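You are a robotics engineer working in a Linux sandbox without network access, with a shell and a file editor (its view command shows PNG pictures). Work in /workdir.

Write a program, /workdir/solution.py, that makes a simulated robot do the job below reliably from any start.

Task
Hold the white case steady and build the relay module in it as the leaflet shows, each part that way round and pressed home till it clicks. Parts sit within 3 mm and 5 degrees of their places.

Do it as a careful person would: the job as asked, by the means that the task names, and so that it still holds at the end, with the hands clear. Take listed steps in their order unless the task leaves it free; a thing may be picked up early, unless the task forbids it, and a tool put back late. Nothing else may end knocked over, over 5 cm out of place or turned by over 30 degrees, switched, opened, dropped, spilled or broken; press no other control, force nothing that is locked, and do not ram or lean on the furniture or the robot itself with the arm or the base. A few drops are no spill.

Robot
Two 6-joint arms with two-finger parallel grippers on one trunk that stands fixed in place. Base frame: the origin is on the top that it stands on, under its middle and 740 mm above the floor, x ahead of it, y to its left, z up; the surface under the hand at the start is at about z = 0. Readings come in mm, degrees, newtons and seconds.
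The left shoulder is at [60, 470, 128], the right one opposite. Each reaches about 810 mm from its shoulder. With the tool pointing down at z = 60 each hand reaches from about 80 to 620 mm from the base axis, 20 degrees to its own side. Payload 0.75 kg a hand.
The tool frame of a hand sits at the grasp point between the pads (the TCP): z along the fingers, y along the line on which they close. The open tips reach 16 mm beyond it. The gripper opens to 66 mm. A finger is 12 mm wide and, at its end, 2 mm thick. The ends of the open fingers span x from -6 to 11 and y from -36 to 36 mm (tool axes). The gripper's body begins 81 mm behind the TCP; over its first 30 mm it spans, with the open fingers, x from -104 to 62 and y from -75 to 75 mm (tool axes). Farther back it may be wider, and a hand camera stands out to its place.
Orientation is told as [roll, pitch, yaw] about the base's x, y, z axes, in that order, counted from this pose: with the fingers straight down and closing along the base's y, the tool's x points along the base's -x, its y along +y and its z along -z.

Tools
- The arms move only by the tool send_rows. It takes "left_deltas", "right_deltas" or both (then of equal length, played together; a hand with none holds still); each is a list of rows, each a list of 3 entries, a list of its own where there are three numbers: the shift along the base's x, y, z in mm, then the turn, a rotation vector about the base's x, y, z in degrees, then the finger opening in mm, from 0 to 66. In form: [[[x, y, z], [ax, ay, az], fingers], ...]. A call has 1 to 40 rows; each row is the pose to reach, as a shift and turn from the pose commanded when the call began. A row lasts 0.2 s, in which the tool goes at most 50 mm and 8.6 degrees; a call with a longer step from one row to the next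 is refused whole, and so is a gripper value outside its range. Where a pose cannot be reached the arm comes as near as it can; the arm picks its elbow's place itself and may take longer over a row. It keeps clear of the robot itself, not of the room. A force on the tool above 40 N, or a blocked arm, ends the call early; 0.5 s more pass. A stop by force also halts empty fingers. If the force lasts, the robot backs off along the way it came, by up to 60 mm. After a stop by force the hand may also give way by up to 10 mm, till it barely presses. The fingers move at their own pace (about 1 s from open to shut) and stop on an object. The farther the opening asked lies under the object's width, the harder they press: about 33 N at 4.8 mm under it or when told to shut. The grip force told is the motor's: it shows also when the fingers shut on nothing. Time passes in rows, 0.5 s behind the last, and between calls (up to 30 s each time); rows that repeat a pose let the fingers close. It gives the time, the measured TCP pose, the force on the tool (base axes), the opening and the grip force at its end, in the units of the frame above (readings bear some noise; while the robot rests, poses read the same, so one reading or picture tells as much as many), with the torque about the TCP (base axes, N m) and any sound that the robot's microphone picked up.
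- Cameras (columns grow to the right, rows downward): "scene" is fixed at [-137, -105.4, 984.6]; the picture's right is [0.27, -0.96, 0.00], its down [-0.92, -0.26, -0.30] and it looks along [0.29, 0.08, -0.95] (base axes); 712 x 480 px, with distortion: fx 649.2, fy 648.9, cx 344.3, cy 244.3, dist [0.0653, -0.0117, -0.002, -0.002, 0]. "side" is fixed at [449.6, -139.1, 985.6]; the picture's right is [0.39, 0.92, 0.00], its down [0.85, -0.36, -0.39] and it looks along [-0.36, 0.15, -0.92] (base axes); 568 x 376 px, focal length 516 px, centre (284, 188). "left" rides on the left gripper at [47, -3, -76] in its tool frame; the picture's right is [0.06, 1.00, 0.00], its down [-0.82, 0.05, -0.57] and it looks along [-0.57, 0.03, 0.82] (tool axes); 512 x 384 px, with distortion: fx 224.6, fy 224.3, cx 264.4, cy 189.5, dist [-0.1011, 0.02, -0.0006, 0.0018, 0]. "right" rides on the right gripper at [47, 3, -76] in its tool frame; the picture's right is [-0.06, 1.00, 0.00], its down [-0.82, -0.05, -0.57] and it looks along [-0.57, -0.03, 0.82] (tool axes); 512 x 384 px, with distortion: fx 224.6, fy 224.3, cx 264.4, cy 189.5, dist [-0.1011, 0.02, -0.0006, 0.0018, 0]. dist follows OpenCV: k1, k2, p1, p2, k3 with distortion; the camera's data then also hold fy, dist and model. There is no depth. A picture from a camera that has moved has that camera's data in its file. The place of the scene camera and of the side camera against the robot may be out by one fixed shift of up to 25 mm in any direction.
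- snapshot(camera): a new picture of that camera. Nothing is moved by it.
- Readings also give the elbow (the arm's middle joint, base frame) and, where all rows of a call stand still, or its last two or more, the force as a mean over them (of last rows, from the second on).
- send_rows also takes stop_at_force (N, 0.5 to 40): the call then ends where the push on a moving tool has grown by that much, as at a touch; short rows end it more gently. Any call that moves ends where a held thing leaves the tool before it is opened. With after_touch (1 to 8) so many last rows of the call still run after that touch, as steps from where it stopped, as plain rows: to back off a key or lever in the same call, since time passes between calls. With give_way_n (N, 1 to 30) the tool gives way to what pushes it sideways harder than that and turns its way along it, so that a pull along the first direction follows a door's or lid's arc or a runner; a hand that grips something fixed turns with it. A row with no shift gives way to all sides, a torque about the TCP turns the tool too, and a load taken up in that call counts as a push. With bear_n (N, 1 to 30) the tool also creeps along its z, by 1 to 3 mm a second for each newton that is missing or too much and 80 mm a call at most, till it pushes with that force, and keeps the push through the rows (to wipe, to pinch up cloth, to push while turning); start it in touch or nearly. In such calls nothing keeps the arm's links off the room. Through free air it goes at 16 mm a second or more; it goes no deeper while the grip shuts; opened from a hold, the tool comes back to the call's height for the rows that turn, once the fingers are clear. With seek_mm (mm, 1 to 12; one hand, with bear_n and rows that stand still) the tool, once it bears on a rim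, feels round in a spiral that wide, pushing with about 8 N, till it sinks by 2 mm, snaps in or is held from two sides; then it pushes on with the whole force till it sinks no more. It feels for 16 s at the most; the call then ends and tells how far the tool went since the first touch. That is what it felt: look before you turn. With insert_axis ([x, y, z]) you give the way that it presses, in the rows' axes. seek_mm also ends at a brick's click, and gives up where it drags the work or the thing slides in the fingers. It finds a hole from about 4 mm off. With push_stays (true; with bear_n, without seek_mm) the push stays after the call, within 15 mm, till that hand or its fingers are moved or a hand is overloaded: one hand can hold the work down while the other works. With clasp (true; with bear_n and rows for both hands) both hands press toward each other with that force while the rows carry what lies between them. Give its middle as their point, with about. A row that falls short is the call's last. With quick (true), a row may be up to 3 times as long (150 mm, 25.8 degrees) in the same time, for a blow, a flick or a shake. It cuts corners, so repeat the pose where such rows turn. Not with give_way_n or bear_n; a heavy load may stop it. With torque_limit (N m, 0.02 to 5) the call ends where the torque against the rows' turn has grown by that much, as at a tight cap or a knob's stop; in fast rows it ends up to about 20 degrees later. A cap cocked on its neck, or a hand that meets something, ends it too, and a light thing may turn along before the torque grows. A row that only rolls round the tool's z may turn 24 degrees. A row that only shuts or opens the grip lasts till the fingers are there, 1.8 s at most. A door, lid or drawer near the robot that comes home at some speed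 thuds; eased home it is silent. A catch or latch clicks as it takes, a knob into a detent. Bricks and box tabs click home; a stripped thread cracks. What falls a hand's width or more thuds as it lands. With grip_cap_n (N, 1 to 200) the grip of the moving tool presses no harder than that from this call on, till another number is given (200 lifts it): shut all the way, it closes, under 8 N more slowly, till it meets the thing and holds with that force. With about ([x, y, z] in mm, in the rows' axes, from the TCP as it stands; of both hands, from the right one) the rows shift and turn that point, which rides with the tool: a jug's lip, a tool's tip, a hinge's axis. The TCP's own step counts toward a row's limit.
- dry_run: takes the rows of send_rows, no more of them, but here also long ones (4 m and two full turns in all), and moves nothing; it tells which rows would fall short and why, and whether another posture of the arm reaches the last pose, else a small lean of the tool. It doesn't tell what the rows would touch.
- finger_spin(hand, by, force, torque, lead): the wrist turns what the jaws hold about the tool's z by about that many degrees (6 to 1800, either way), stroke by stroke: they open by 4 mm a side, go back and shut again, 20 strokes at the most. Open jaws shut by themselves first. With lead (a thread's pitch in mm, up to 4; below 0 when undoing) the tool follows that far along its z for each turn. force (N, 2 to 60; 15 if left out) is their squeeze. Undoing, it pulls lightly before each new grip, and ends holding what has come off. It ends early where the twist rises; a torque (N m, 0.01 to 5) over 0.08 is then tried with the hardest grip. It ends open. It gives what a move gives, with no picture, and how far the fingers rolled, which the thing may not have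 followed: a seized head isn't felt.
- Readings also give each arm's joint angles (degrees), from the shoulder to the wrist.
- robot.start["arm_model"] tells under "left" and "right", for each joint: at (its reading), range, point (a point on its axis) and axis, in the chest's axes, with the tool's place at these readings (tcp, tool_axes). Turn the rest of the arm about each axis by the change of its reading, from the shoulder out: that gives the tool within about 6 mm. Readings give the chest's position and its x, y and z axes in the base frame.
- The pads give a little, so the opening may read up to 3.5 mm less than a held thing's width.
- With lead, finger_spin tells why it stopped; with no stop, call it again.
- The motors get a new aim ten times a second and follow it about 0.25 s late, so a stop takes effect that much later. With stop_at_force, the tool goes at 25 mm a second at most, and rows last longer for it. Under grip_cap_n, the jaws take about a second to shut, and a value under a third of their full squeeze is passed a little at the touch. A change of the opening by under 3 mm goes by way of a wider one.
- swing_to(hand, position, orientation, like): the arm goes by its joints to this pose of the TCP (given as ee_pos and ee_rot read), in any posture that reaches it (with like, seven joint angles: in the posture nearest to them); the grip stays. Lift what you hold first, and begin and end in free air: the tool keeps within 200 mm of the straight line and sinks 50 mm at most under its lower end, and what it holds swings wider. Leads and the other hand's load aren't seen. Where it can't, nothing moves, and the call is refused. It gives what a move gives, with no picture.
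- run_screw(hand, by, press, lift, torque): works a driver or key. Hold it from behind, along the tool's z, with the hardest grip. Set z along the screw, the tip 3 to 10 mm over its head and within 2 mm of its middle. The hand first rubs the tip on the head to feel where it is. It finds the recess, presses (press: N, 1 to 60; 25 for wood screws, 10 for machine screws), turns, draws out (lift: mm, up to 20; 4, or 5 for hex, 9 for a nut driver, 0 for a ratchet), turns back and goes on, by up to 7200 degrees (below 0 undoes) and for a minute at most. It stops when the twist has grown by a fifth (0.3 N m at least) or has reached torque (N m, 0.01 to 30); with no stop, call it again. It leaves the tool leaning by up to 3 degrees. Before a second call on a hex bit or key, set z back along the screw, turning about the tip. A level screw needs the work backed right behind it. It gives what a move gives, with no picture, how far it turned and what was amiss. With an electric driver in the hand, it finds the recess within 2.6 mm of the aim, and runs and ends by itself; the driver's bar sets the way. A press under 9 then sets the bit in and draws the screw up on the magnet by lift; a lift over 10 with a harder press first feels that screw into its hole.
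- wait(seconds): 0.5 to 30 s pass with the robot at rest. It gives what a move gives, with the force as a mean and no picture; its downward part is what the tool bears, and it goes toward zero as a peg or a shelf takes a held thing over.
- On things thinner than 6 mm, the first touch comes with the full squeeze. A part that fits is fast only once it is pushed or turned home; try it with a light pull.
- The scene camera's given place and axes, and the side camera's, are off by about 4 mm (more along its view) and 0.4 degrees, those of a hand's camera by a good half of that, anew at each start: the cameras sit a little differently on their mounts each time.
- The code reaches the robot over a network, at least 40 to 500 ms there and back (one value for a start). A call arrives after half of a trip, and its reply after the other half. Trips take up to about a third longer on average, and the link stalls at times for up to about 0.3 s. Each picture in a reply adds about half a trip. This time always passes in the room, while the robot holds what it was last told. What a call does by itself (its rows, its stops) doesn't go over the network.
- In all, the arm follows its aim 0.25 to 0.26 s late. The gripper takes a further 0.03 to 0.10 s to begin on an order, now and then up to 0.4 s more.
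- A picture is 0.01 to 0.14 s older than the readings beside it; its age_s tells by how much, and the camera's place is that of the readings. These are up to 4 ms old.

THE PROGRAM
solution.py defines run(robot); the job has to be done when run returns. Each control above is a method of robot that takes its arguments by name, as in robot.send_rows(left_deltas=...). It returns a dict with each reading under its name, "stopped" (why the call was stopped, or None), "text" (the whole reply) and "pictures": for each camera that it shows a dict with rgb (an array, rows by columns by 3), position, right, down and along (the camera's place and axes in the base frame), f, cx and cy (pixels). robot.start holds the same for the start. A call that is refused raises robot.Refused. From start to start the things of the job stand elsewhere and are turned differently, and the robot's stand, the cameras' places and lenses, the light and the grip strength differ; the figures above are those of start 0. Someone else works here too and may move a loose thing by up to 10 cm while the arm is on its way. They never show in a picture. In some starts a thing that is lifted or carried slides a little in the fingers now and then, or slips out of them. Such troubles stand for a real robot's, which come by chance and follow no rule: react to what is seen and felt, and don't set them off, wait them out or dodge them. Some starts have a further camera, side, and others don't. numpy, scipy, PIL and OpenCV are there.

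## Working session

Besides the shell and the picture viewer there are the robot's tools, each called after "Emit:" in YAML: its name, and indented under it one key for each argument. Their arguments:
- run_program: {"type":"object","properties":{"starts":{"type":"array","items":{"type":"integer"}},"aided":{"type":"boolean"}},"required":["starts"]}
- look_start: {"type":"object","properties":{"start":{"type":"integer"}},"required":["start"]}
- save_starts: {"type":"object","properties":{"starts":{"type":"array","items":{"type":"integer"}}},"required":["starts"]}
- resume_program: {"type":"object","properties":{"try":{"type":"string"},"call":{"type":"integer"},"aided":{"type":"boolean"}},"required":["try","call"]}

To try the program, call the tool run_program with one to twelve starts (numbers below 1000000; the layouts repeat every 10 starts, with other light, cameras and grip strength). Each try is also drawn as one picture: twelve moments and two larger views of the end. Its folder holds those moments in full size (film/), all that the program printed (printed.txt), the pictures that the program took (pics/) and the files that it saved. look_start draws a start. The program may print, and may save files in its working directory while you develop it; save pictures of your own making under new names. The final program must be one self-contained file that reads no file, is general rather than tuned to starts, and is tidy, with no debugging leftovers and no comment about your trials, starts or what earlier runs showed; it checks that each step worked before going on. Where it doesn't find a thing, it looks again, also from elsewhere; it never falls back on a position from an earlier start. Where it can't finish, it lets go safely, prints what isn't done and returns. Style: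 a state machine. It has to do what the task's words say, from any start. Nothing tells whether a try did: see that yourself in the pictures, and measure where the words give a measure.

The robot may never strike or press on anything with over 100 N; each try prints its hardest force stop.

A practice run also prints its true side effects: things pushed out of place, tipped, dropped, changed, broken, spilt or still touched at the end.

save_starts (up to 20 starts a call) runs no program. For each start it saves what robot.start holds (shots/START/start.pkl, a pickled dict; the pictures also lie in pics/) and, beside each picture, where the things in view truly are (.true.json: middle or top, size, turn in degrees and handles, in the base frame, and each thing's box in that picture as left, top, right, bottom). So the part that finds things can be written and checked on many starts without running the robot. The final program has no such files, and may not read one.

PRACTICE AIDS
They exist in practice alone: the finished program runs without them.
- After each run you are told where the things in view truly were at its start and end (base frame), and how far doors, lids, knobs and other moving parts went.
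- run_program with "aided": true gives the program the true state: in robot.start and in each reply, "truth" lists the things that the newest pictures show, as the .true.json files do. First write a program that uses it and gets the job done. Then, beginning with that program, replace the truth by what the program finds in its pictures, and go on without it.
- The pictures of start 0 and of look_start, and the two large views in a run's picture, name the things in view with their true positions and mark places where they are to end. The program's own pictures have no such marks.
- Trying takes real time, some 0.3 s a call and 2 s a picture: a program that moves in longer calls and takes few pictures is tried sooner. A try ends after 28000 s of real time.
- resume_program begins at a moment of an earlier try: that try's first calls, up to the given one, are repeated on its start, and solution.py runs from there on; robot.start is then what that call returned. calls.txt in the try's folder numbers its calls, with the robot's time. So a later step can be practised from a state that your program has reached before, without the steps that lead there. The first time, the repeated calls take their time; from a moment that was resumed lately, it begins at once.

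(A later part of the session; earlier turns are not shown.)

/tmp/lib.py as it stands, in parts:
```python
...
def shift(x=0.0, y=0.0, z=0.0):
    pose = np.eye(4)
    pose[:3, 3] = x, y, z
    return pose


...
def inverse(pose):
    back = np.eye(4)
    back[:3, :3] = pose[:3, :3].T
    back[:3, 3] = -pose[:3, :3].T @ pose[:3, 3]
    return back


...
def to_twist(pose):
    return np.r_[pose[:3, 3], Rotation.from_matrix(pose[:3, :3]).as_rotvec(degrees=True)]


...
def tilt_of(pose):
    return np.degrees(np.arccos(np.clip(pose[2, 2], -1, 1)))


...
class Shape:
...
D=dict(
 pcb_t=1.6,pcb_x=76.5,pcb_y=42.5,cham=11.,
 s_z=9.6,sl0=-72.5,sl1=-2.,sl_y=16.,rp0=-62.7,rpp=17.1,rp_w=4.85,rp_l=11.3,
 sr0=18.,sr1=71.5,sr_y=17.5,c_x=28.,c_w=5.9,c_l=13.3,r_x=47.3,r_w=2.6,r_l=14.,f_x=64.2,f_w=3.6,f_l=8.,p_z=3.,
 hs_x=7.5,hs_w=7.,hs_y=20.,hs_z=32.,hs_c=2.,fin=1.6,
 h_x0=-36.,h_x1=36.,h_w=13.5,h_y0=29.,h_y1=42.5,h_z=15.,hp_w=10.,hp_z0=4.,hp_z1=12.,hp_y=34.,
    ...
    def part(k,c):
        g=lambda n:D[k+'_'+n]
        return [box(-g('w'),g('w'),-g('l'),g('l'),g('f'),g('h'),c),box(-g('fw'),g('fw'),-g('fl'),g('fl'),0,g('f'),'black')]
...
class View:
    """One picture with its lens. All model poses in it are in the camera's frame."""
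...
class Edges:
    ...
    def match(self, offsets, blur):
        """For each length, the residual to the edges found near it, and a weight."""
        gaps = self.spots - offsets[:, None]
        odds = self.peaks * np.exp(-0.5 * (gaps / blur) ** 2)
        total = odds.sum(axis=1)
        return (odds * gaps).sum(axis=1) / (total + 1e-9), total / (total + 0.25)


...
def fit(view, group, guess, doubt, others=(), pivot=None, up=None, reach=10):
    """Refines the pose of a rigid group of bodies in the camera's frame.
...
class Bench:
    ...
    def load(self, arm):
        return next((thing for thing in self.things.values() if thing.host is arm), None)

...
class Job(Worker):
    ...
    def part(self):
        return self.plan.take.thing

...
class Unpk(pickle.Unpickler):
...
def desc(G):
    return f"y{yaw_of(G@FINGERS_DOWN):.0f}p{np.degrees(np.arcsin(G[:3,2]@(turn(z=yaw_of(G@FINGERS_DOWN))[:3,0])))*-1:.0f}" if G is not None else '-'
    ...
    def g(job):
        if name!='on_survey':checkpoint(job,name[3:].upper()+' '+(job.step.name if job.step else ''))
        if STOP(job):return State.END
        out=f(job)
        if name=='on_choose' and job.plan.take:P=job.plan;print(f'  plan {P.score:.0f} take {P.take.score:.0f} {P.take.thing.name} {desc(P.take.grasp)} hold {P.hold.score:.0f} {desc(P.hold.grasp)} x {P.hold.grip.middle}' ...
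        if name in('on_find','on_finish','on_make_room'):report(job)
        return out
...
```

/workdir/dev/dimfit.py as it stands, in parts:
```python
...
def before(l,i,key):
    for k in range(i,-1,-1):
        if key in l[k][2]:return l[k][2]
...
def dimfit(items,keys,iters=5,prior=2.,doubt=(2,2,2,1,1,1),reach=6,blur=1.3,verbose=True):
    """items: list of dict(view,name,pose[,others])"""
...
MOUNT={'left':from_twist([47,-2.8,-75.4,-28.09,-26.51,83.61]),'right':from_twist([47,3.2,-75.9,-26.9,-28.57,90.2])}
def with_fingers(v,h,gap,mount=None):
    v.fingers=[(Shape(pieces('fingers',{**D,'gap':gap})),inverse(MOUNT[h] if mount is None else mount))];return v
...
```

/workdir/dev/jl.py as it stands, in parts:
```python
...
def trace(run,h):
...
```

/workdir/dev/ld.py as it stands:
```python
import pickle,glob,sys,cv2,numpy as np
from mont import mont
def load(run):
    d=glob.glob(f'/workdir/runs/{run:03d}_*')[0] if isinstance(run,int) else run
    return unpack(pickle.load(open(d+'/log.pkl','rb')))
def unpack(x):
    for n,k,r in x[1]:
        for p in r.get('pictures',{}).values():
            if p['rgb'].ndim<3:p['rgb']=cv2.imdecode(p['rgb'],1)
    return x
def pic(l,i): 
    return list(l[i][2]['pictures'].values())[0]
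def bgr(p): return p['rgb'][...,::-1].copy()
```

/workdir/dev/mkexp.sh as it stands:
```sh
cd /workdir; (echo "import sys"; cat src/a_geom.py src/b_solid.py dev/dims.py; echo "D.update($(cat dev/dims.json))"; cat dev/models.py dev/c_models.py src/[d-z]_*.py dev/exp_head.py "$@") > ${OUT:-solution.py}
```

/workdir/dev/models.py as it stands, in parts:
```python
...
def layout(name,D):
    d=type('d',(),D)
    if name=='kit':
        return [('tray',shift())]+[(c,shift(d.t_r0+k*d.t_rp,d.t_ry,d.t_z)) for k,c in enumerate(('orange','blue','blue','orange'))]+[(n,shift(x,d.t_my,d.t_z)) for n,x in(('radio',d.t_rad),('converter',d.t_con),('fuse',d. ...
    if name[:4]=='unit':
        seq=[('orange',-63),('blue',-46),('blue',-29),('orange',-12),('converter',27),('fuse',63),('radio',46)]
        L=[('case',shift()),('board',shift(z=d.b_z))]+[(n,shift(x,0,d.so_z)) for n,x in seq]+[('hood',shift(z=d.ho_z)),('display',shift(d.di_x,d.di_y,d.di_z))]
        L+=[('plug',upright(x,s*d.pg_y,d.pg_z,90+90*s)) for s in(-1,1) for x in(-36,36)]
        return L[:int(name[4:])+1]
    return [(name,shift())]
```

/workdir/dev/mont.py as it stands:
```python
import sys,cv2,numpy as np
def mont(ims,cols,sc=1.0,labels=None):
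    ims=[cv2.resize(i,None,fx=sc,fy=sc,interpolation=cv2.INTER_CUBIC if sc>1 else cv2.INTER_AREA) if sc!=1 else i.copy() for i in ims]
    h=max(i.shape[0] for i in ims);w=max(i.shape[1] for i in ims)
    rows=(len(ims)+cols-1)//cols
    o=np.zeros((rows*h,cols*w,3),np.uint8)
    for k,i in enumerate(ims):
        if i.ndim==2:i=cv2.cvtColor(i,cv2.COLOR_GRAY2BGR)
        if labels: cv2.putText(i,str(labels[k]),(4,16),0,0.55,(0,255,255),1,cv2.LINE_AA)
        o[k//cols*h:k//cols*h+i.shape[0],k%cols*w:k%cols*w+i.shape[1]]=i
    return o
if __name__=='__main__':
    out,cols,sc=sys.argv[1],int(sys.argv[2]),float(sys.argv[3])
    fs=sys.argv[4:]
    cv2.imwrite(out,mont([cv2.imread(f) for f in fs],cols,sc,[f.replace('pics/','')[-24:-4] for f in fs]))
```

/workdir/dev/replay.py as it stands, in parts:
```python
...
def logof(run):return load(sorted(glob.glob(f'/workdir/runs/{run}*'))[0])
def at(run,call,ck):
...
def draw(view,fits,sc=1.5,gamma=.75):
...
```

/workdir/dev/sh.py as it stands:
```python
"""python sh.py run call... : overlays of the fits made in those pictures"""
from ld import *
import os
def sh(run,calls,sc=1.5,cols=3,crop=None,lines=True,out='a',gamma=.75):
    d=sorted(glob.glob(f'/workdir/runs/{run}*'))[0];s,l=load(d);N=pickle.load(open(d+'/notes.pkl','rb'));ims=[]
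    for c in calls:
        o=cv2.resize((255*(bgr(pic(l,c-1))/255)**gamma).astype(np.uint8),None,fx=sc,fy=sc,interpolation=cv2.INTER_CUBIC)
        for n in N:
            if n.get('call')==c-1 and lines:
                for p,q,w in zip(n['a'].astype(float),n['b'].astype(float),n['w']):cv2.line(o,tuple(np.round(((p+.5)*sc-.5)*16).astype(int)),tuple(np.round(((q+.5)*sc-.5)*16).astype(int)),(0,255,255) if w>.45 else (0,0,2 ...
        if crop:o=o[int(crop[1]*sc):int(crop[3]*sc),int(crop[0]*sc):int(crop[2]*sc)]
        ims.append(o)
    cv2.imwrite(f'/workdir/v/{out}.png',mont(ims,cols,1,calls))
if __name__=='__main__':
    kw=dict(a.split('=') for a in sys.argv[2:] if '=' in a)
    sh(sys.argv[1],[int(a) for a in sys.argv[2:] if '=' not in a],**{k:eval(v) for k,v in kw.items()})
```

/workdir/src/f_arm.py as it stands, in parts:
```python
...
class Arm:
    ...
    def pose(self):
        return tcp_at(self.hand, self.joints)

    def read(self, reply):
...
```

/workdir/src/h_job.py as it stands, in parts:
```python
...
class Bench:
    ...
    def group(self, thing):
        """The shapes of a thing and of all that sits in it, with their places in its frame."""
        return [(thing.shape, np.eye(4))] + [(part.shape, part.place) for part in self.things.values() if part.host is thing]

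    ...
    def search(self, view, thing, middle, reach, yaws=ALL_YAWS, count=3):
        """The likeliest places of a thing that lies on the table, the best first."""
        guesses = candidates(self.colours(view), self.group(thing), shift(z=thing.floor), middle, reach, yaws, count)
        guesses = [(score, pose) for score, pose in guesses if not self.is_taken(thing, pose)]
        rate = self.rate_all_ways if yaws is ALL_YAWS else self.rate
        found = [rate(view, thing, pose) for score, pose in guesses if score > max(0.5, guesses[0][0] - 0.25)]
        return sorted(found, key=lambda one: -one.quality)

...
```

```bash
cd /workdir; sed -n 580,615p runs/040_start53/trace.txt | cut -c1-220; grep -n "plug 4" runs/040_start53/trace.txt | head -20 | cut -c1-200; cd dev; OUT=/tmp/lib.py sh mkexp.sh; python3 - <<'E'
from ld import *
s,l=load(sorted(glob.glob('/workdir/runs/040_start53'))[0])
for i in range(523,548):
    n,k,r=l[i]
    print(i+1,n,k.get('camera',''),len(k.get('right_deltas',[])),r.get('right_ee_pos'),r.get('right_ee_rot'),r.get('right_opening'),r.get('right_contact_force'))
E
```

```text
CK 523 (523) RELAY front right plug 1355s
   rate 526 right plug 4 q 0.59 sup 0.79 at [ 124. -368.    7.] 77 tilt 0.5
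   rate 526 right plug 4 q 0.26 sup 0.48 at [ 120. -368.   -2.] 165 tilt 1.0
   rate 526 right plug 4 q 0.39 sup 0.57 at [ 124. -368.    7.] -102 tilt 0.8
   rate 526 right plug 4 q 0.24 sup 0.43 at [ 127. -371.  -11.] -12 tilt 0.6
   rate 526 right plug 4 q 0.56 sup 0.78 at [ 124. -369.    6.] 80 tilt 1.5
   see 528 plug 4 sup 0.83 n 64 [-0.9 -0.2 -3.   0.1  0.2  1.1] tilt 0.4 z 3.3
RELAY: the plug 4 is not where it was
CK 533 (533) RECOVER front right plug 1371s
CK 539 (539) CHOOSE front right plug 1377s
CK 539 (539) FIND front right plug 1377s
   rate 542 scene plug 4 q 0.52 sup 0.74 at [ 123. -374.   -2.] -76 tilt 0.3
   rate 542 scene plug 4 q 0.39 sup 0.59 at [ 121. -375.   -0.] 14 tilt 0.2
   rate 542 scene plug 4 q 0.38 sup 0.57 at [ 124. -377.    3.] 104 tilt 0.3
   rate 542 scene plug 4 q 0.46 sup 0.67 at [ 121. -376.    1.] -167 tilt 0.4
   rate 542 side plug 4 q 0.30 sup 0.45 at [ 129. -374.    1.] -157 tilt 0.9
   rate 542 side plug 4 q 0.26 sup 0.44 at [ 128. -371.   -1.] -67 tilt 0.4
   rate 542 side plug 4 q 0.28 sup 0.49 at [ 129. -374.   -2.] 22 tilt 0.2
   rate 542 side plug 4 q 0.25 sup 0.42 at [ 127. -370.   -3.] 113 tilt 0.6
   rate 544 right plug 4 q 0.25 sup 0.41 at [ 120. -376.    2.] -168 tilt 0.6
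   rate 544 right plug 4 q 0.26 sup 0.39 at [ 121. -373.    0.] -78 tilt 0.4
   rate 544 right plug 4 q 0.20 sup 0.33 at [ 118. -373.   -4.] 12 tilt 0.2
   rate 544 right plug 4 q 0.30 sup 0.44 at [ 120. -372.   -1.] 103 tilt 0.1
   rate 544 right plug 4 q 0.30 sup 0.57 at [ 122. -375.   -5.] -6 tilt 0.3
   rate 544 right plug 4 q 0.49 sup 0.74 at [ 118. -375.    3.] 81 tilt 0.3
   rate 544 right plug 4 q 0.41 sup 0.65 at [ 121. -375.   -4.] 173 tilt 0.4
   rate 544 right plug 4 q 0.24 sup 0.40 at [ 119. -375.    2.] -96 tilt 0.3
   rate 544 right plug 4 q 0.33 sup 0.61 at [ 123. -374.   -6.] -8 tilt 0.2
   rate 544 right plug 4 q 0.51 sup 0.78 at [ 118. -375.    5.] 79 tilt 0.3
   rate 544 right plug 4 q 0.42 sup 0.74 at [ 122. -375.   -6.] 170 tilt 0.6
   rate 544 right plug 4 q 0.24 sup 0.41 at [ 118. -375.    3.] -99 tilt 0.4
   rate 562 right plug 4 q 0.26 sup 0.36 at [ 120. -370.   -2.] 109 tilt 0.5
   rate 562 right plug 4 q 0.28 sup 0.38 at [ 119. -373.    5.] -162 tilt 0.5
   rate 562 right plug 4 q 0.30 sup 0.43 at [ 120. -371.    2.] -71 tilt 0.3
   rate 562 right plug 4 q 0.33 sup 0.45 at [ 118. -373.    3.] 20 tilt 0.4
   rate 562 right plug 4 q 0.36 sup 0.55 at [ 114. -376.   -2.] 172 tilt 2.4
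135:   rate 28 right plug 4 q 0.24 sup 0.39 at [ 117. -365.    0.] 12 tilt 0.4
136:   rate 28 right plug 4 q 0.33 sup 0.48 at [ 119. -366.    1.] 99 tilt 0.1
137:   rate 28 right plug 4 q 0.24 sup 0.42 at [ 115. -366.   -1.] -169 tilt 0.2
138:   rate 28 right plug 4 q 0.34 sup 0.49 at [ 120. -364.    3.] -79 tilt 0.1
139:   rate 28 right plug 4 q 0.27 sup 0.44 at [ 118. -365.    1.] -124 tilt 0.3
140:   rate 28 right plug 4 q 0.22 sup 0.35 at [ 120. -364.    5.] -32 tilt 0.8
141:   rate 28 right plug 4 q 0.28 sup 0.50 at [ 118. -368.    3.] 57 tilt 0.3
142:   rate 28 right plug 4 q 0.22 sup 0.38 at [ 122. -368.    0.] 147 tilt 0.1
143:   rate 28 right plug 4 q 0.67 sup 0.86 at [ 119. -365.    5.] 77 tilt 0.1
144:   rate 28 right plug 4 q 0.47 sup 0.71 at [ 123. -364.   -7.] 168 tilt 0.3
145:   rate 28 right plug 4 q 0.43 sup 0.65 at [ 118. -366.    2.] -103 tilt 0.6
146:   rate 28 right plug 4 q 0.44 sup 0.70 at [ 122. -364.   -5.] -12 tilt 0.5
147: chart [ 1.2  0.2 -0.3  1.6 -3.2 -1.4 -1.2  0.4  0.2 -1.9 -0.7  0.9] [-16.    0.2   0.8] [('tray', 249, -229, -68), ('case', 197, 17, -101), ('board', 50, 246, -95), ('hood', 204, 284, -122), ('le
546: chart [ 0.2  0.3 -0.3  1.7 -3.2 -3.1  0.2  0.5 -0.2 -3.1 -0.2  2.7] [-15.4  -0.8   2.5] [('tray', 250, -231, -69), ('case', 200, 50, -106), ('leaflet', 499, 88, -93), ('plug 2', 100, -52, -72), (
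581:   rate 526 right plug 4 q 0.59 sup 0.79 at [ 124. -368.    7.] 77 tilt 0.5
582:   rate 526 right plug 4 q 0.26 sup 0.48 at [ 120. -368.   -2.] 165 tilt 1.0
583:   rate 526 right plug 4 q 0.39 sup 0.57 at [ 124. -368.    7.] -102 tilt 0.8
584:   rate 526 right plug 4 q 0.24 sup 0.43 at [ 127. -371.  -11.] -12 tilt 0.6
585:   rate 526 right plug 4 q 0.56 sup 0.78 at [ 124. -369.    6.] 80 tilt 1.5
586:   see 528 plug 4 sup 0.83 n 64 [-0.9 -0.2 -3.   0.1  0.2  1.1] tilt 0.4 z 3.3
524 send_rows  0 [218.0, -287.8, 237.9] [2.7, -2.2, 48.0] 66.0 [1.3, 1.6, -0.2]
525 send_rows  9 [125.1, -340.0, 79.9] [3.9, 23.2, 68.3] 66.0 [0.8, 0.6, 4.3]
526 snapshot right 0 None None None None
527 send_rows  5 [118.6, -352.9, 43.4] [3.5, 23.0, 68.3] 36.0 [0.6, 0.4, 3.4]
528 snapshot right 0 None None None None
529 send_rows  5 [118.7, -354.7, 25.0] [3.3, 23.5, 69.3] 36.0 [0.9, 1.1, 3.9]
530 send_rows  1 [118.7, -354.8, 24.5] [3.4, 23.5, 69.5] 17.4 [1.0, -0.4, 7.1]
531 send_rows  1 [118.6, -354.8, 24.5] [3.3, 23.5, 69.5] 17.4 [-0.3, -2.1, 2.1]
532 send_rows  1 [118.6, -354.6, 24.5] [3.2, 23.5, 69.5] 36.3 [0.1, 2.9, -2.1]
533 send_rows  6 [118.1, -353.1, 73.5] [3.6, 23.0, 69.9] 36.3 [0.8, 0.5, -6.1]
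534 wait  0 [118.3, -352.8, 73.9] [3.6, 22.9, 69.9] 36.3 [0.1, 0.0, -4.8]
535 send_rows  0 [118.4, -352.6, 74.0] [3.5, 22.9, 69.9] 36.3 [1.2, 0.7, -4.6]
536 send_rows  0 [118.5, -352.6, 74.3] [3.5, 22.8, 69.9] 36.3 [0.7, 1.0, -4.1]
537 send_rows  1 [118.4, -352.9, 74.6] [3.8, 22.9, 70.4] 36.3 [-1.0, 0.6, -3.7]
538 send_rows  1 [118.3, -352.8, 74.6] [3.7, 22.9, 70.3] 50.2 [0.6, 0.0, -1.2]
539 send_rows  6 [117.5, -352.3, 125.8] [4.4, 22.8, 71.5] 50.2 [-0.7, 1.0, -4.7]
540 send_rows  8 [220.1, -283.9, 229.3] [3.0, 0.4, 47.8] 66.0 [-4.1, -3.2, -4.9]
541 snapshot scene 0 None None None None
542 snapshot side 0 None None None None
543 send_rows  7 [121.0, -360.0, 162.7] [3.6, 8.6, 62.4] 66.0 [4.3, 4.2, 1.0]
544 snapshot right 0 None None None None
545 send_rows  0 [119.6, -360.8, 161.8] [3.6, 8.8, 62.6] 66.0 [2.3, 2.8, 0.3]
546 snapshot left 0 None None None None
547 send_rows  8 [142.1, -218.6, 137.7] [1.8, -23.5, 60.6] 66.0 [1.1, -1.0, 4.5]
548 snapshot right 0 None None None None
```

```bash
cd /workdir/dev; timeout 100 python3 sh.py 040_start53 526 528 544 sc=2.4 cols=3 crop=130,60,400,384; grep -i "plug" ../runs/040_start53/*.txt | grep -v trace | head -12 | cut -c1-250; ls ../runs/040_start53 | grep -v ck_
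```

```text
../runs/040_start53/printed.txt:RELAY: the plug 4 is not where it was
../runs/040_start53/printed.txt:CHOOSE: there is no room to put the back left plug in
../runs/040_start53/printed.txt:CHOOSE: there is no room to put the back left plug in
../runs/040_start53/printed.txt:CHOOSE: there is no room to put the back left plug in
../runs/040_start53/printed.txt:CHOOSE: there is no room to put the back left plug in
../runs/040_start53/printed.txt:CHOOSE: there is no room to put the back left plug in
../runs/040_start53/printed.txt:CHOOSE: there is no room to put the back left plug in
../runs/040_start53/printed.txt:Not done: back left plug
calls.txt
film
film.png
log.pkl
notes.pkl
pics
printed.txt
solution.py
trace.txt
```

View /workdir/v/a.png

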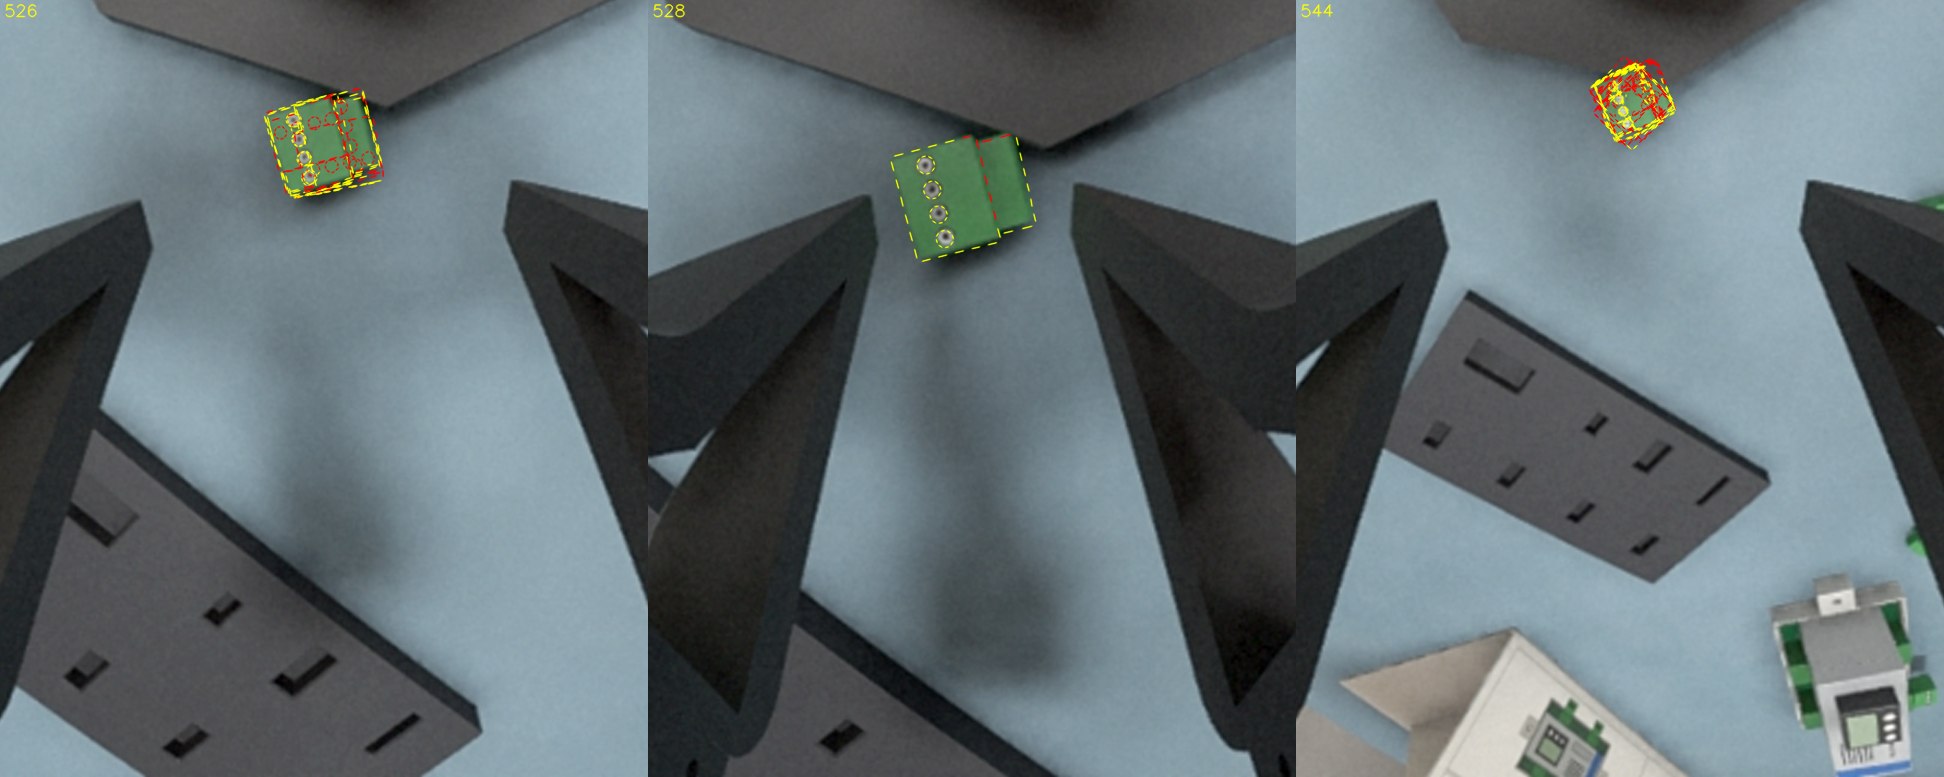

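```bash
cd /workdir/dev; cat > q.py <<'E'
import re,glob,numpy as np
from ld import *
for d in sorted(glob.glob('/workdir/runs/040*')):
    s,l=load(d);out={}
    for line in open(d+'/trace.txt'):
        m=re.match(r'   see (\d+) (plug \d|case|tray|hood|board) sup (\S+) n (\d+) \[(.*?)\] tilt (\S+) z (\S+)',line)
        if m:
            c=int(m[1]);nxt=[x for x in l[c:c+8]]
            cam=l[c-1][1].get('camera')
            if cam not in('left','right'):continue
            # a grasp follows?
            for n,k,r in nxt:
                if n=='snapshot':break
                if n=='send_rows' and k.get(cam+'_deltas') and k[cam+'_deltas'][-1][2]==0 and r[cam+'_opening']>5:
                    prev=[x for x in l[:c] if cam+'_opening' in x[2]][-1][2][cam+'_opening']
                    if prev>r[cam+'_opening']+5:out.setdefault(m[2].split()[0],[]).append(f"{float(m[7]):.1f}{cam[0]}/{r[cam+'_opening']:.0f}" if 'plug' in m[2] else f"{float(m[7]):.1f}")
                    break
    print(d[-2:],{k:' '.join(v) for k,v in out.items() if k in('plug','case')})
E
timeout 250 python3 q.py; timeout 100 python3 sh.py 040_start53 338 347 sc=2.6 cols=2 crop=100,0,420,384
```

```text
50 {'case': '-2.0 0.1 -1.7 0.8 0.2 0.2 0.3 0.6 -0.9 -0.1 0.5 0.3', 'plug': '-2.2r/21 0.1r/25 58.5l/21 -1.6r/21 56.8l/21 -1.6r/21'}
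51 {'case': '0.1 0.7 1.1 0.0 -0.2 -1.1 1.3 -0.2 1.2 -0.5 0.9 -0.1 -0.6', 'plug': '-2.4r/21 -0.4r/21 57.5l/21 -1.9r/21 58.5l/21 -1.7r/21'}
52 {'case': '-1.0 -0.3 0.2 0.0 0.1 -0.6 -0.2 0.5 -0.2 -0.5 -0.5 1.0 -0.6 -1.7', 'plug': '0.2r/21 -1.5r/21 56.9l/21 -1.2r/21 58.2l/21 -1.2r/21'}
53 {'case': '-1.1 -0.4 -1.0 1.2 -0.1 1.2 0.0 -1.5 1.0 -0.3 -0.2 -0.4 -1.1', 'plug': '1.6r/21 14.2r/21 3.3r/17 -1.2l/21 57.1l/21 0.1r/21 56.1l/21'}
54 {'case': '0.2 0.7 0.2 1.3 0.6 1.0 0.7 0.4 0.2 0.1 -0.6 0.9', 'plug': '0.2r/21 -2.0r/25 57.7l/21 -0.0r/21 56.5l/21 -0.4r/21'}
55 {'case': '-1.4 0.4 -3.9 -0.0 -0.2 -0.8 -1.4 -1.2 0.2 0.1 -0.2 0.4 -1.0 -0.7', 'plug': '-3.1r/21 56.2r/21 -1.5r/21 58.1l/21 -2.3r/21 57.0l/21 -1.0r/21'}
56 {'case': '-0.6 0.6 -0.4 1.3 1.1 0.2 0.6 -0.2 -0.6 -0.0 0.3 -0.1', 'plug': '0.9r/21 -1.0r/21 57.9l/21 -0.4r/21 56.5l/21 0.9r/21'}
57 {'case': '0.3 0.5 0.1 -0.1 1.7 1.5 -0.0 1.5 0.3 1.3 0.2 0.6 0.6', 'plug': '-1.1r/21 -0.9r/25 55.3l/21 59.7l/21 -0.2r/21 57.1l/21 -0.9r/21'}
58 {'case': '-1.3 -0.7 -1.1 0.1 -1.2 0.3 0.8 -0.2 -0.6 -0.4 -0.2 -0.8 -0.5 -0.3 0.7', 'plug': '-0.9r/21 14.0r/21 -0.6r/21 56.5l/21 0.3r/21 56.3l/21 0.3r/21'}
59 {'case': '-0.0 0.0 -1.6 -1.4 0.6 -0.4 -0.5 0.7 -0.2 0.5 -0.4 -0.5', 'plug': '1.1r/21 57.6r/21 1.1r/21 57.4l/21 0.1r/21 56.5l/21 -0.8r/21'}
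```

View /workdir/v/a.png

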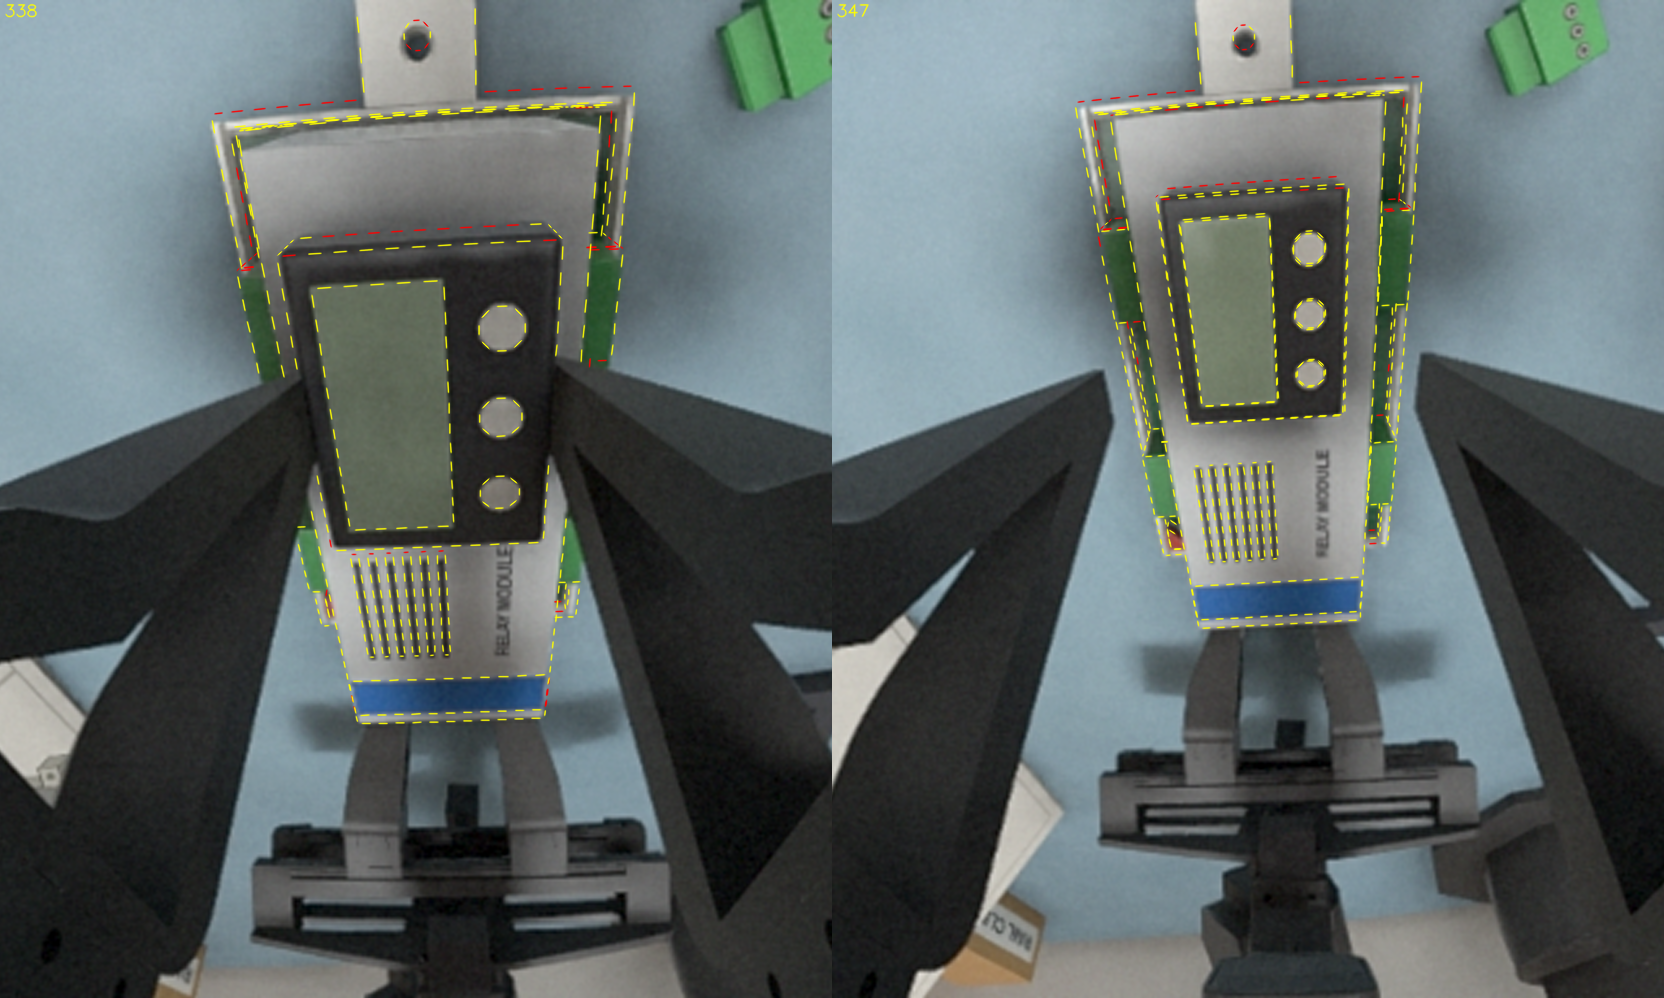

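```bash
cd /workdir/dev; cat > q.py <<'E'
exec(open('replay.py').read())
import re
VERBOSE=0
ims=[]
for st in (53,58,50,51,52,54):
    run=f'040_start{st}'
    T=open(f'/workdir/runs/{run}/trace.txt').read()
    ck=int(re.search(r'CK (\d+) \(\d+\) PRESS display',T)[1])
    s,l=logof(run);c=max(i+1 for i in range(ck) if l[i][0]=='snapshot')
    job,view=at(run,c,(run,ck));arm=view.eye.arm
    cam=inverse(view.pose);g=cam@job.case.pose(arm);G=job.group(job.case)
    oth=[(job.part.shape,cam@job.part.pose(arm))]
    print(st,c,desc(job.plan.take.grasp),'tilt',tilt_of(job.case.pose(arm)).round(1))
    fs=[]
    for name,grp,doubt in(('all',G,[3,3,3,1.5,1.5,1.5]),('case',G[:1],[3,3,3,.2,.2,.5]),('case',G[:1],[3,3,3,2,2,1]),('hood',G[-1:],[3,3,3,.2,.2,.5]),('hood',G[-1:],[3,3,3,2,2,1])):
        o=oth+[(sh,g@p) for sh,p in G if not any(sh is x for x,_ in grp)]
        f=fit(view,grp,g,doubt,o,shift(36,0,52),cam[:3,2],12)
        print('   ',name,doubt[3],f'{f.support:.2f}',f.count,to_twist(inverse(g@shift(36,0,52))@f.pose@shift(36,0,52)),f.spread);fs.append(f)
    if st in(53,58):ims+=[draw(view,[fs[k]],2.4)[:700,240:1000] for k in(2,4)]
cv2.imwrite('/workdir/v/a.png',mont(ims,2,1))
E
timeout 280 python3 q.py
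```

```text
53 338 y180p-0 tilt 1.1
    all 1.5 0.85 400 [ 0.   0.  -0.  -0.1  0.1  0. ] [0.1 0.1 0.2 0.2 0.1 0.1]
    case 0.2 0.87 77 [-1.7  0.2  0.2  0.  -0.1 -0.1] [0.2 0.2 0.5 0.2 0.2 0.1]
    case 2 0.91 104 [-2.2 -0.2  0.1  0.5 -0.6 -0. ] [0.3 0.7 0.5 0.9 0.4 0.1]
    hood 0.2 0.00 0 [ 0. -0.  0.  0.  0.  0.] [inf inf inf inf inf inf]
    hood 2 0.00 0 [ 0. -0.  0.  0.  0.  0.] [inf inf inf inf inf inf]
58 353 y180p-0 tilt 0.9
    all 1.5 0.78 426 [-0.1  0.   0.1 -0.2 -0.1  0. ] [0.1 0.1 0.2 0.2 0.2 0.1]
    case 0.2 0.87 113 [-1.6  0.1  0.   0.   0.  -0.4] [0.2 0.2 0.5 0.2 0.2 0.1]
    case 2 0.87 115 [-1.7 -0.4 -0.3  0.7 -0.1 -0.5] [0.3 0.7 0.5 0.8 0.4 0.1]
    hood 0.2 0.00 0 [ 0. -0.  0.  0.  0.  0.] [inf inf inf inf inf inf]
    hood 2 0.00 0 [ 0. -0.  0.  0.  0.  0.] [inf inf inf inf inf inf]
50 374 y0p-0 tilt 1.0
    all 1.5 0.72 143 [-0.   0.   0.1 -0.  -0.3  0. ] [0.2 0.1 0.3 0.2 0.4 0.1]
    case 0.2 0.62 50 [-0.   0.2  0.2 -0.  -0.  -0.1] [3.  0.3 0.5 0.2 0.2 0.3]
    case 2 0.78 48 [-0.   0.4  0.3 -0.4  0.  -0.4] [3.  1.5 0.9 1.6 1.2 0.4]
    hood 0.2 0.00 0 [ 0. -0.  0.  0.  0.  0.] [inf inf inf inf inf inf]
    hood 2 0.00 0 [ 0. -0.  0.  0.  0.  0.] [inf inf inf inf inf inf]
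51 374 y180p-0 tilt 0.6
    all 1.5 0.79 425 [ 0.   0.  -0.  -0.   0.1 -0. ] [0.1 0.1 0.2 0.2 0.2 0.1]
    case 0.2 0.88 115 [-1.4  0.2 -0.1  0.   0.  -0. ] [0.2 0.2 0.5 0.2 0.2 0.1]
    case 2 0.84 84 [-1.5  0.1 -0.4  0.2 -0.2 -0.1] [0.3 0.7 0.5 0.8 0.4 0.1]
    hood 0.2 0.00 0 [ 0. -0.  0.  0.  0.  0.] [inf inf inf inf inf inf]
    hood 2 0.00 0 [ 0. -0.  0.  0.  0.  0.] [inf inf inf inf inf inf]
52 375 y180p-0 tilt 1.5
    all 1.5 0.80 393 [ 0.1 -0.  -0.1  0.   0.1  0. ] [0.1 0.1 0.2 0.2 0.1 0.1]
    case 0.2 0.77 76 [-1.7  0.   0.8  0.  -0.  -0.2] [0.2 0.2 0.5 0.2 0.2 0.2]
    case 2 0.84 108 [-2.3 -0.3  0.3  0.5 -0.8 -0.3] [0.3 0.7 0.5 0.8 0.4 0.1]
    hood 0.2 0.00 0 [ 0.  0. -0.  0.  0.  0.] [inf inf inf inf inf inf]
    hood 2 0.00 0 [ 0.  0. -0.  0.  0.  0.] [inf inf inf inf inf inf]
54 372 y0p-0 tilt 0.6
    all 1.5 0.75 132 [-0.   0.   0.1 -0.1 -0.2  0. ] [0.2 0.1 0.3 0.2 0.4 0.1]
    case 0.2 0.75 39 [ 0.   0.   0.4 -0.   0.   0.1] [3.  0.3 0.5 0.2 0.2 0.4]
    case 2 0.71 39 [-0.   0.2  0.4 -0.2 -0.   0. ] [3.  1.6 0.9 1.7 1.3 0.5]
    hood 0.2 0.00 0 [ 0. -0.  0.  0.  0.  0.] [inf inf inf inf inf inf]
    hood 2 0.00 0 [ 0. -0.  0.  0.  0.  0.] [inf inf inf inf inf inf]
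```

```bash
cd /workdir/dev; cat dimfit.py items.py; cat ../shots/0/pics/*scene*.true.json | python3 -c "
import json,sys
for t in json.load(sys.stdin):print({k:v for k,v in t.items() if k not in('box',)})" | cut -c1-250
```

```text
from vz import *
exec(open('/workdir/src/e_kin.py').read())
def tool(reply,h):
    P=shift(*reply[h+'_ee_pos']);P[:3,:3]=Rotation.from_euler('xyz',reply[h+'_ee_rot'],degrees=True).as_matrix();return P@FINGERS_DOWN
def before(l,i,key):
    for k in range(i,-1,-1):
        if key in l[k][2]:return l[k][2]
def pts(name,Dn,base,kw={}):
    out=[]
    for (n,T),(sh,_) in zip(layout(name,Dn),base):
        E=np.concatenate([e for _,e,_ in pieces(n,Dn)])
        out.append(apply(T,E[sh.edge_of,0]+(E[sh.edge_of,1]-E[sh.edge_of,0])*sh.along[:,None]))
    return np.concatenate(out)
def dimfit(items,keys,iters=5,prior=2.,doubt=(2,2,2,1,1,1),reach=6,blur=1.3,verbose=True):
    """items: list of dict(view,name,pose[,others])"""
    D0={k:D[k] for k in keys}
    for it in range(iters):
        H=np.eye(len(keys))/prior**2;g=np.array([D0[k]-D[k] for k in keys])/prior**2
        cache={}
        for t in items:
            n=t['name']
            if n not in cache:
                G=group(n);p0=pts(n,D,G);cache[n]=(G,[(pts(n,{**D,k:D[k]+.05},G)-p0)/.05 for k in keys])
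            G,dp=cache[n];v=t['view']
            piv=t.get('pivot',shift(*G[0][0].middle));g0=t.get('anchor',t['pose']);db=np.array(t.get('doubt',doubt),float)
            f=fit(v,G,g0,db,t.get('others',()),pivot=piv,reach=reach);t['pose']=f.pose;t['fit']=f;e=f.edges
            tw=to_twist(inverse(piv)@inverse(g0)@f.pose@piv)
            if e is None:continue
            e.measure(v,f.pose,6)
            off,S=e.slopes(v,f.pose,piv);r,w=e.match(off,blur if it>1 else blur*1.5)
            J=np.stack([((v.project(apply(f.pose,e.points+.01*d[e.index]))-e.pixels)*e.normals).sum(1)-off for d in dp],1)/.01
            w=w*np.clip(e.length/8,.3,1)*np.where(e.same,.5,1)*t.get('w',1)
            P=np.diag(db**-2.)*('anchor' in t);A=(S.T*w)@S+np.eye(6)*1e-3+P;B=(S.T*w)@J;X=np.linalg.solve(A,np.c_[B,(S.T*w)@r-P@tw])
            H+=(J.T*w)@J-B.T@X[:,:-1];g+=(J.T*w)@r-B.T@X[:,-1]
        d=np.linalg.solve(H,g)
        for k,x in zip(keys,d):D[k]=round(float(D[k]+x),3)
    sd=np.sqrt(np.diag(np.linalg.inv(H)))
    if verbose:
        print(' '.join(f'{k}={D[k]:.2f}({s:.2f})' for k,s in zip(keys,sd)));print('support',[round(t['fit'].support,2) for t in items])
def save():json.dump(D,open('/workdir/dev/dims.json','w'))
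def show(items,cols=3,sc=2,out='a',**k):
    cv2.imwrite(f'/workdir/v/{out}.png',mont([overlay(t['view'],[t['fit']],sc,**k) for t in items],cols))
MOUNT={'left':from_twist([47,-2.8,-75.4,-28.09,-26.51,83.61]),'right':from_twist([47,3.2,-75.9,-26.9,-28.57,90.2])}
def with_fingers(v,h,gap,mount=None):
    v.fingers=[(Shape(pieces('fingers',{**D,'gap':gap})),inverse(MOUNT[h] if mount is None else mount))];return v
def view_of(l,i):
    h=l[i][1]['camera'];v=View(pic(l,i))
    return with_fingers(v,h,before(l,i,h+'_opening')[h+'_opening']) if h in MOUNT else v
from dimfit import *
NM={'board':'green relay board','case':'white module case','hood':'grey module hood'}
def calib(s,h):
    v=View(s['pictures'][h]);f=fit(v,group('tip66'),inverse(MOUNT[h]),[2,2,3,.25,.25,.25],[(Shape(pieces('roots',D)),inverse(MOUNT[h]))],pivot=MOUNT[h],reach=12);return inverse(f.pose)
def truths(l,i,name):
    for k in range(i,-1,-1):
        t=[t for t in l[k][2].get('truth',[]) if t['name']==name]
        if t:return t
def get(run,name,idx,reach=30):
    s,l=load(run);M={h:calib(s,h) for h in MOUNT};out=[]
    for i in idx:
        h=l[i][1]['camera'];v=with_fingers(View(pic(l,i)),h,before(l,i,h+'_opening')[h+'_opening'],M[h])
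        if name=='kit':
            t=truths(l,i,'black display')[0];P=truth_pose(t)@inverse(layout('kit',D)[-1][1])
        else:P=truth_pose(truths(l,i,NM[name])[0])
        f=fit(v,group(name),inverse(v.pose)@P,[8,8,4,3,3,3],reach=reach);f=fit(v,group(name),f.pose,[2,2,2,1,1,1],reach=8)
        out.append(dict(view=v,name=name,pose=f.pose,fit=f,tag=(run,i)))
    return out
def noted(run,calls,name,what='case',held=None):
    """items from the fits noted in a run (calls 1-based)"""
    d=sorted(glob.glob(f'/workdir/runs/{run}*'))[0];s,l=pickle.load(open(d+'/log.pkl','rb'));N=pickle.load(open(d+'/notes.pkl','rb'));out=[]
    for c in calls:
        ns=[n for n in N if n['call']==c-1];n=[n for n in ns if n['kind']==what];n=n[-1 if what in('case','tray') else 0];h=l[c-1][1]['camera']
        r=before(l,c-1,h+'_opening') or s
        v=with_fingers(View(pic(l,c-1)),h,r[h+'_opening'],n['mount'])
        o=[(group(m['kind'])[0][0],m['pose']) for m in ns if m['kind']==held][:1]
        out.append(dict(view=v,name=name,pose=n['pose'],others=o,tag=(run,c),mount=n['mount']))
    return outTraceback (most recent call last):
  File "<string>", line 3, in <module>
    for t in json.load(sys.stdin):print({k:v for k,v in t.items() if k not in('box',)})
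                                                        ^^^^^^^
AttributeError: 'str' object has no attribute 'items'
```

```bash
cd /workdir/dev; sed -i "s/for s in(-1,1) for x in(-36,36)\]$/for s,x in((-1,-36),(-1,36),(1,36),(1,-36))]/" models.py; cat vz.py | cut -c1-260; cat > q.py <<'E'
from items import *
import re
D['pg_z']=15.5
its=[]
for st in range(50,60):
    run=f'040_start{st}';d='/workdir/runs/'+run
    T=open(d+'/trace.txt').read()
    s,l=pickle.load(open(d+'/log.pkl','rb'));N=pickle.load(open(d+'/notes.pkl','rb'))
    rel={}
    for m in re.finditer(r'CK (\d+) \(\d+\) RELEASE (.*) \d+s',T):rel.setdefault(m[2],int(m[1]))
    rel=sorted(rel.values());calls=sorted({n['call']+1 for n in N if n['kind']=='case' and n['call']+1>rel[8] and l[n['call']][1]['camera'] in MOUNT})
    last=None;k=0
    for c in calls:
        ns=[n for n in N if n['call']==c-1];n=[n for n in ns if n['kind']=='case'][-1];h=l[c-1][1]['camera']
        if n['support']<.6 or (last is not None and np.abs(to_twist(inverse(last)@n['pose'])).max()<15):continue
        last=n['pose'];r=before(l,c-1,h+'_opening')
        v=with_fingers(View(pic(l,c-1)),h,r[h+'_opening'],n['mount'])
        o=[(group(m['kind'])[0][0],m['pose']) for m in ns if m['held']][:1]
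        k+=1
        if k%3==0 or c<rel[9]+6:its.append(dict(view=v,name=f'unit{sum(x<c for x in rel)}',pose=n['pose'],others=o,tag=(run,c)))
print(len(its))
for t in its:t['view'].rgb=t['view'].rgb.astype(np.uint8)
keys='ho_z hood_z hood_x hood_y b0 b1 v0 v1 vy vp di_x di_z dis_x dis_y sc_x sc_y0 sc_y1 bt_x bt_y pg_y pg_z b_z h_z'.split()
print({k:D[k] for k in keys})
for k in range(3):dimfit(its,keys,iters=2,reach=8,blur=1.6,doubt=(2,2,2,1,1,1))
json.dump(D,open('/tmp/D_new.json','w'))
E
timeout 560 python3 q.py 2>&1 | cut -c1-900
```

```text
import os,sys,json,time
from ld import *
for f in ('src/a_geom.py','src/b_solid.py','src/d_view.py','dev/dims.py','dev/models.py'):exec(open('/workdir/'+f).read())
if os.path.exists('/workdir/dev/dims.json'):D.update(json.load(open('/workdir/dev/dims.json')))
np.set_printoptions(precision=2,suppress=True,linewidth=170)
def group(name,D=D):return [(Shape(pieces(n,D),5 if n in('board','case','hood','tray') else 3.5),T) for n,T in layout(name,D)]
def overlay(view,fits,sc=2,crop=True,gamma=.75):
    o=cv2.resize((255*(view.rgb[...,::-1]/255)**gamma).astype(np.uint8),None,fx=sc,fy=sc,interpolation=cv2.INTER_CUBIC);al=[]
    for f in fits:
        e=f.edges
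        if e is None:continue
        a=view.project(apply(f.pose,e.points-e.halves*.5));b=view.project(apply(f.pose,e.points+e.halves*.5));al.append(a)
        for p,q,w in zip(a,b,e.weight):
            cv2.line(o,tuple(np.round(((p+.5)*sc-.5)*16).astype(int)),tuple(np.round(((q+.5)*sc-.5)*16).astype(int)),(0,255,255) if w>.45 else (0,0,255),1,cv2.LINE_AA,4)
    if crop and al:
        a=np.concatenate(al);lo=np.maximum(a.min(0)-12,0)*sc;hi=(a.max(0)+12)*sc;o=o[int(lo[1]):int(hi[1]),int(lo[0]):int(hi[0])]
    return o
def truth_pose(t):
    n=t['name'];c=t['centre']
    return upright(c[0],c[1],t['foot_top_z'][0],t['yaw'])
168
{'ho_z': 9.6, 'hood_z': 48.0, 'hood_x': 76.5, 'hood_y': 28.0, 'b0': -72.156, 'b1': -55.908, 'v0': -45.794, 'v1': -9.484, 'vy': 0.065, 'vp': 4.027, 'di_x': 36.0, 'di_z': 50.6, 'dis_x': 25.58, 'dis_y': 18.987, 'sc_x': 20.987, 'sc_y0': -3.172, 'sc_y1': 15.005, 'bt_x': 13.967, 'bt_y': -11.03, 'pg_y': 47.3, 'pg_z': 15.5, 'b_z': 8.0, 'h_z': 20.47}
Traceback (most recent call last):
  File "/workdir/dev/q.py", line 25, in <module>
    for k in range(3):dimfit(its,keys,iters=2,reach=8,blur=1.6,doubt=(2,2,2,1,1,1))
                      ~~~~~~^^^^^^^^^^^^^^^^^^^^^^^^^^^^^^^^^^^^^^^^^^^^^^^^^^^^^^^
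  File "/workdir/dev/dimfit.py", line 26, in dimfit
    f=fit(v,G,g0,db,t.get('others',()),pivot=piv,reach=reach);t['pose']=f.pose;t['fit']=f;e=f.edges
  File "<string>", line 165, in fit
  File "<string>", line 93, in measure
  File "<string>", line 40, in sample
cv2.error: OpenCV(4.12.0) /io/opencv/modules/imgproc/src/imgwarp.cpp:1713: error: (-215:Assertion failed) dst.cols < SHRT_MAX && dst.rows < SHRT_MAX && src.cols < SHRT_MAX && src.rows < SHRT_MAX in function 'remap'
```

```bash
cd /workdir/dev; sed -i 's/^for k in range(3):dimfit.*/for k in range(5):dimfit(its,keys,iters=1,reach=8,blur=1.2,doubt=(2,2,2,1,1,1));print(max(len(t["fit"].edges.points) for t in its if t["fit"].edges))/' q.py; timeout 560 python3 q.py 2>&1 | cut -c1-700
```

```text
168
{'ho_z': 9.6, 'hood_z': 48.0, 'hood_x': 76.5, 'hood_y': 28.0, 'b0': -72.156, 'b1': -55.908, 'v0': -45.794, 'v1': -9.484, 'vy': 0.065, 'vp': 4.027, 'di_x': 36.0, 'di_z': 50.6, 'dis_x': 25.58, 'dis_y': 18.987, 'sc_x': 20.987, 'sc_y0': -3.172, 'sc_y1': 15.005, 'bt_x': 13.967, 'bt_y': -11.03, 'pg_y': 47.3, 'pg_z': 15.5, 'b_z': 8.0, 'h_z': 20.47}
Traceback (most recent call last):
  File "/workdir/dev/q.py", line 25, in <module>
    for k in range(5):dimfit(its,keys,iters=1,reach=8,blur=1.2,doubt=(2,2,2,1,1,1));print(max(len(t["fit"].edges.points) for t in its if t["fit"].edges))
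                      ~~~~~~^^^^^^^^^^^^^^^^^^^^^^^^^^^^^^^^^^^^^^^^^^^^^^^^^^^^^^^
  File "/workdir/dev/dimfit.py", line 26, in dimfit
    f=fit(v,G,g0,db,t.get('others',()),pivot=piv,reach=reach);t['pose']=f.pose;t['fit']=f;e=f.edges
  File "<string>", line 165, in fit
  File "<string>", line 93, in measure
  File "<string>", line 40, in sample
cv2.error: OpenCV(4.12.0) /io/opencv/modules/imgproc/src/imgwarp.cpp:1713: error: (-215:Assertion failed) dst.cols < SHRT_MAX && dst.rows < SHRT_MAX && src.cols < SHRT_MAX && src.rows < SHRT_MAX in function 'remap'
```

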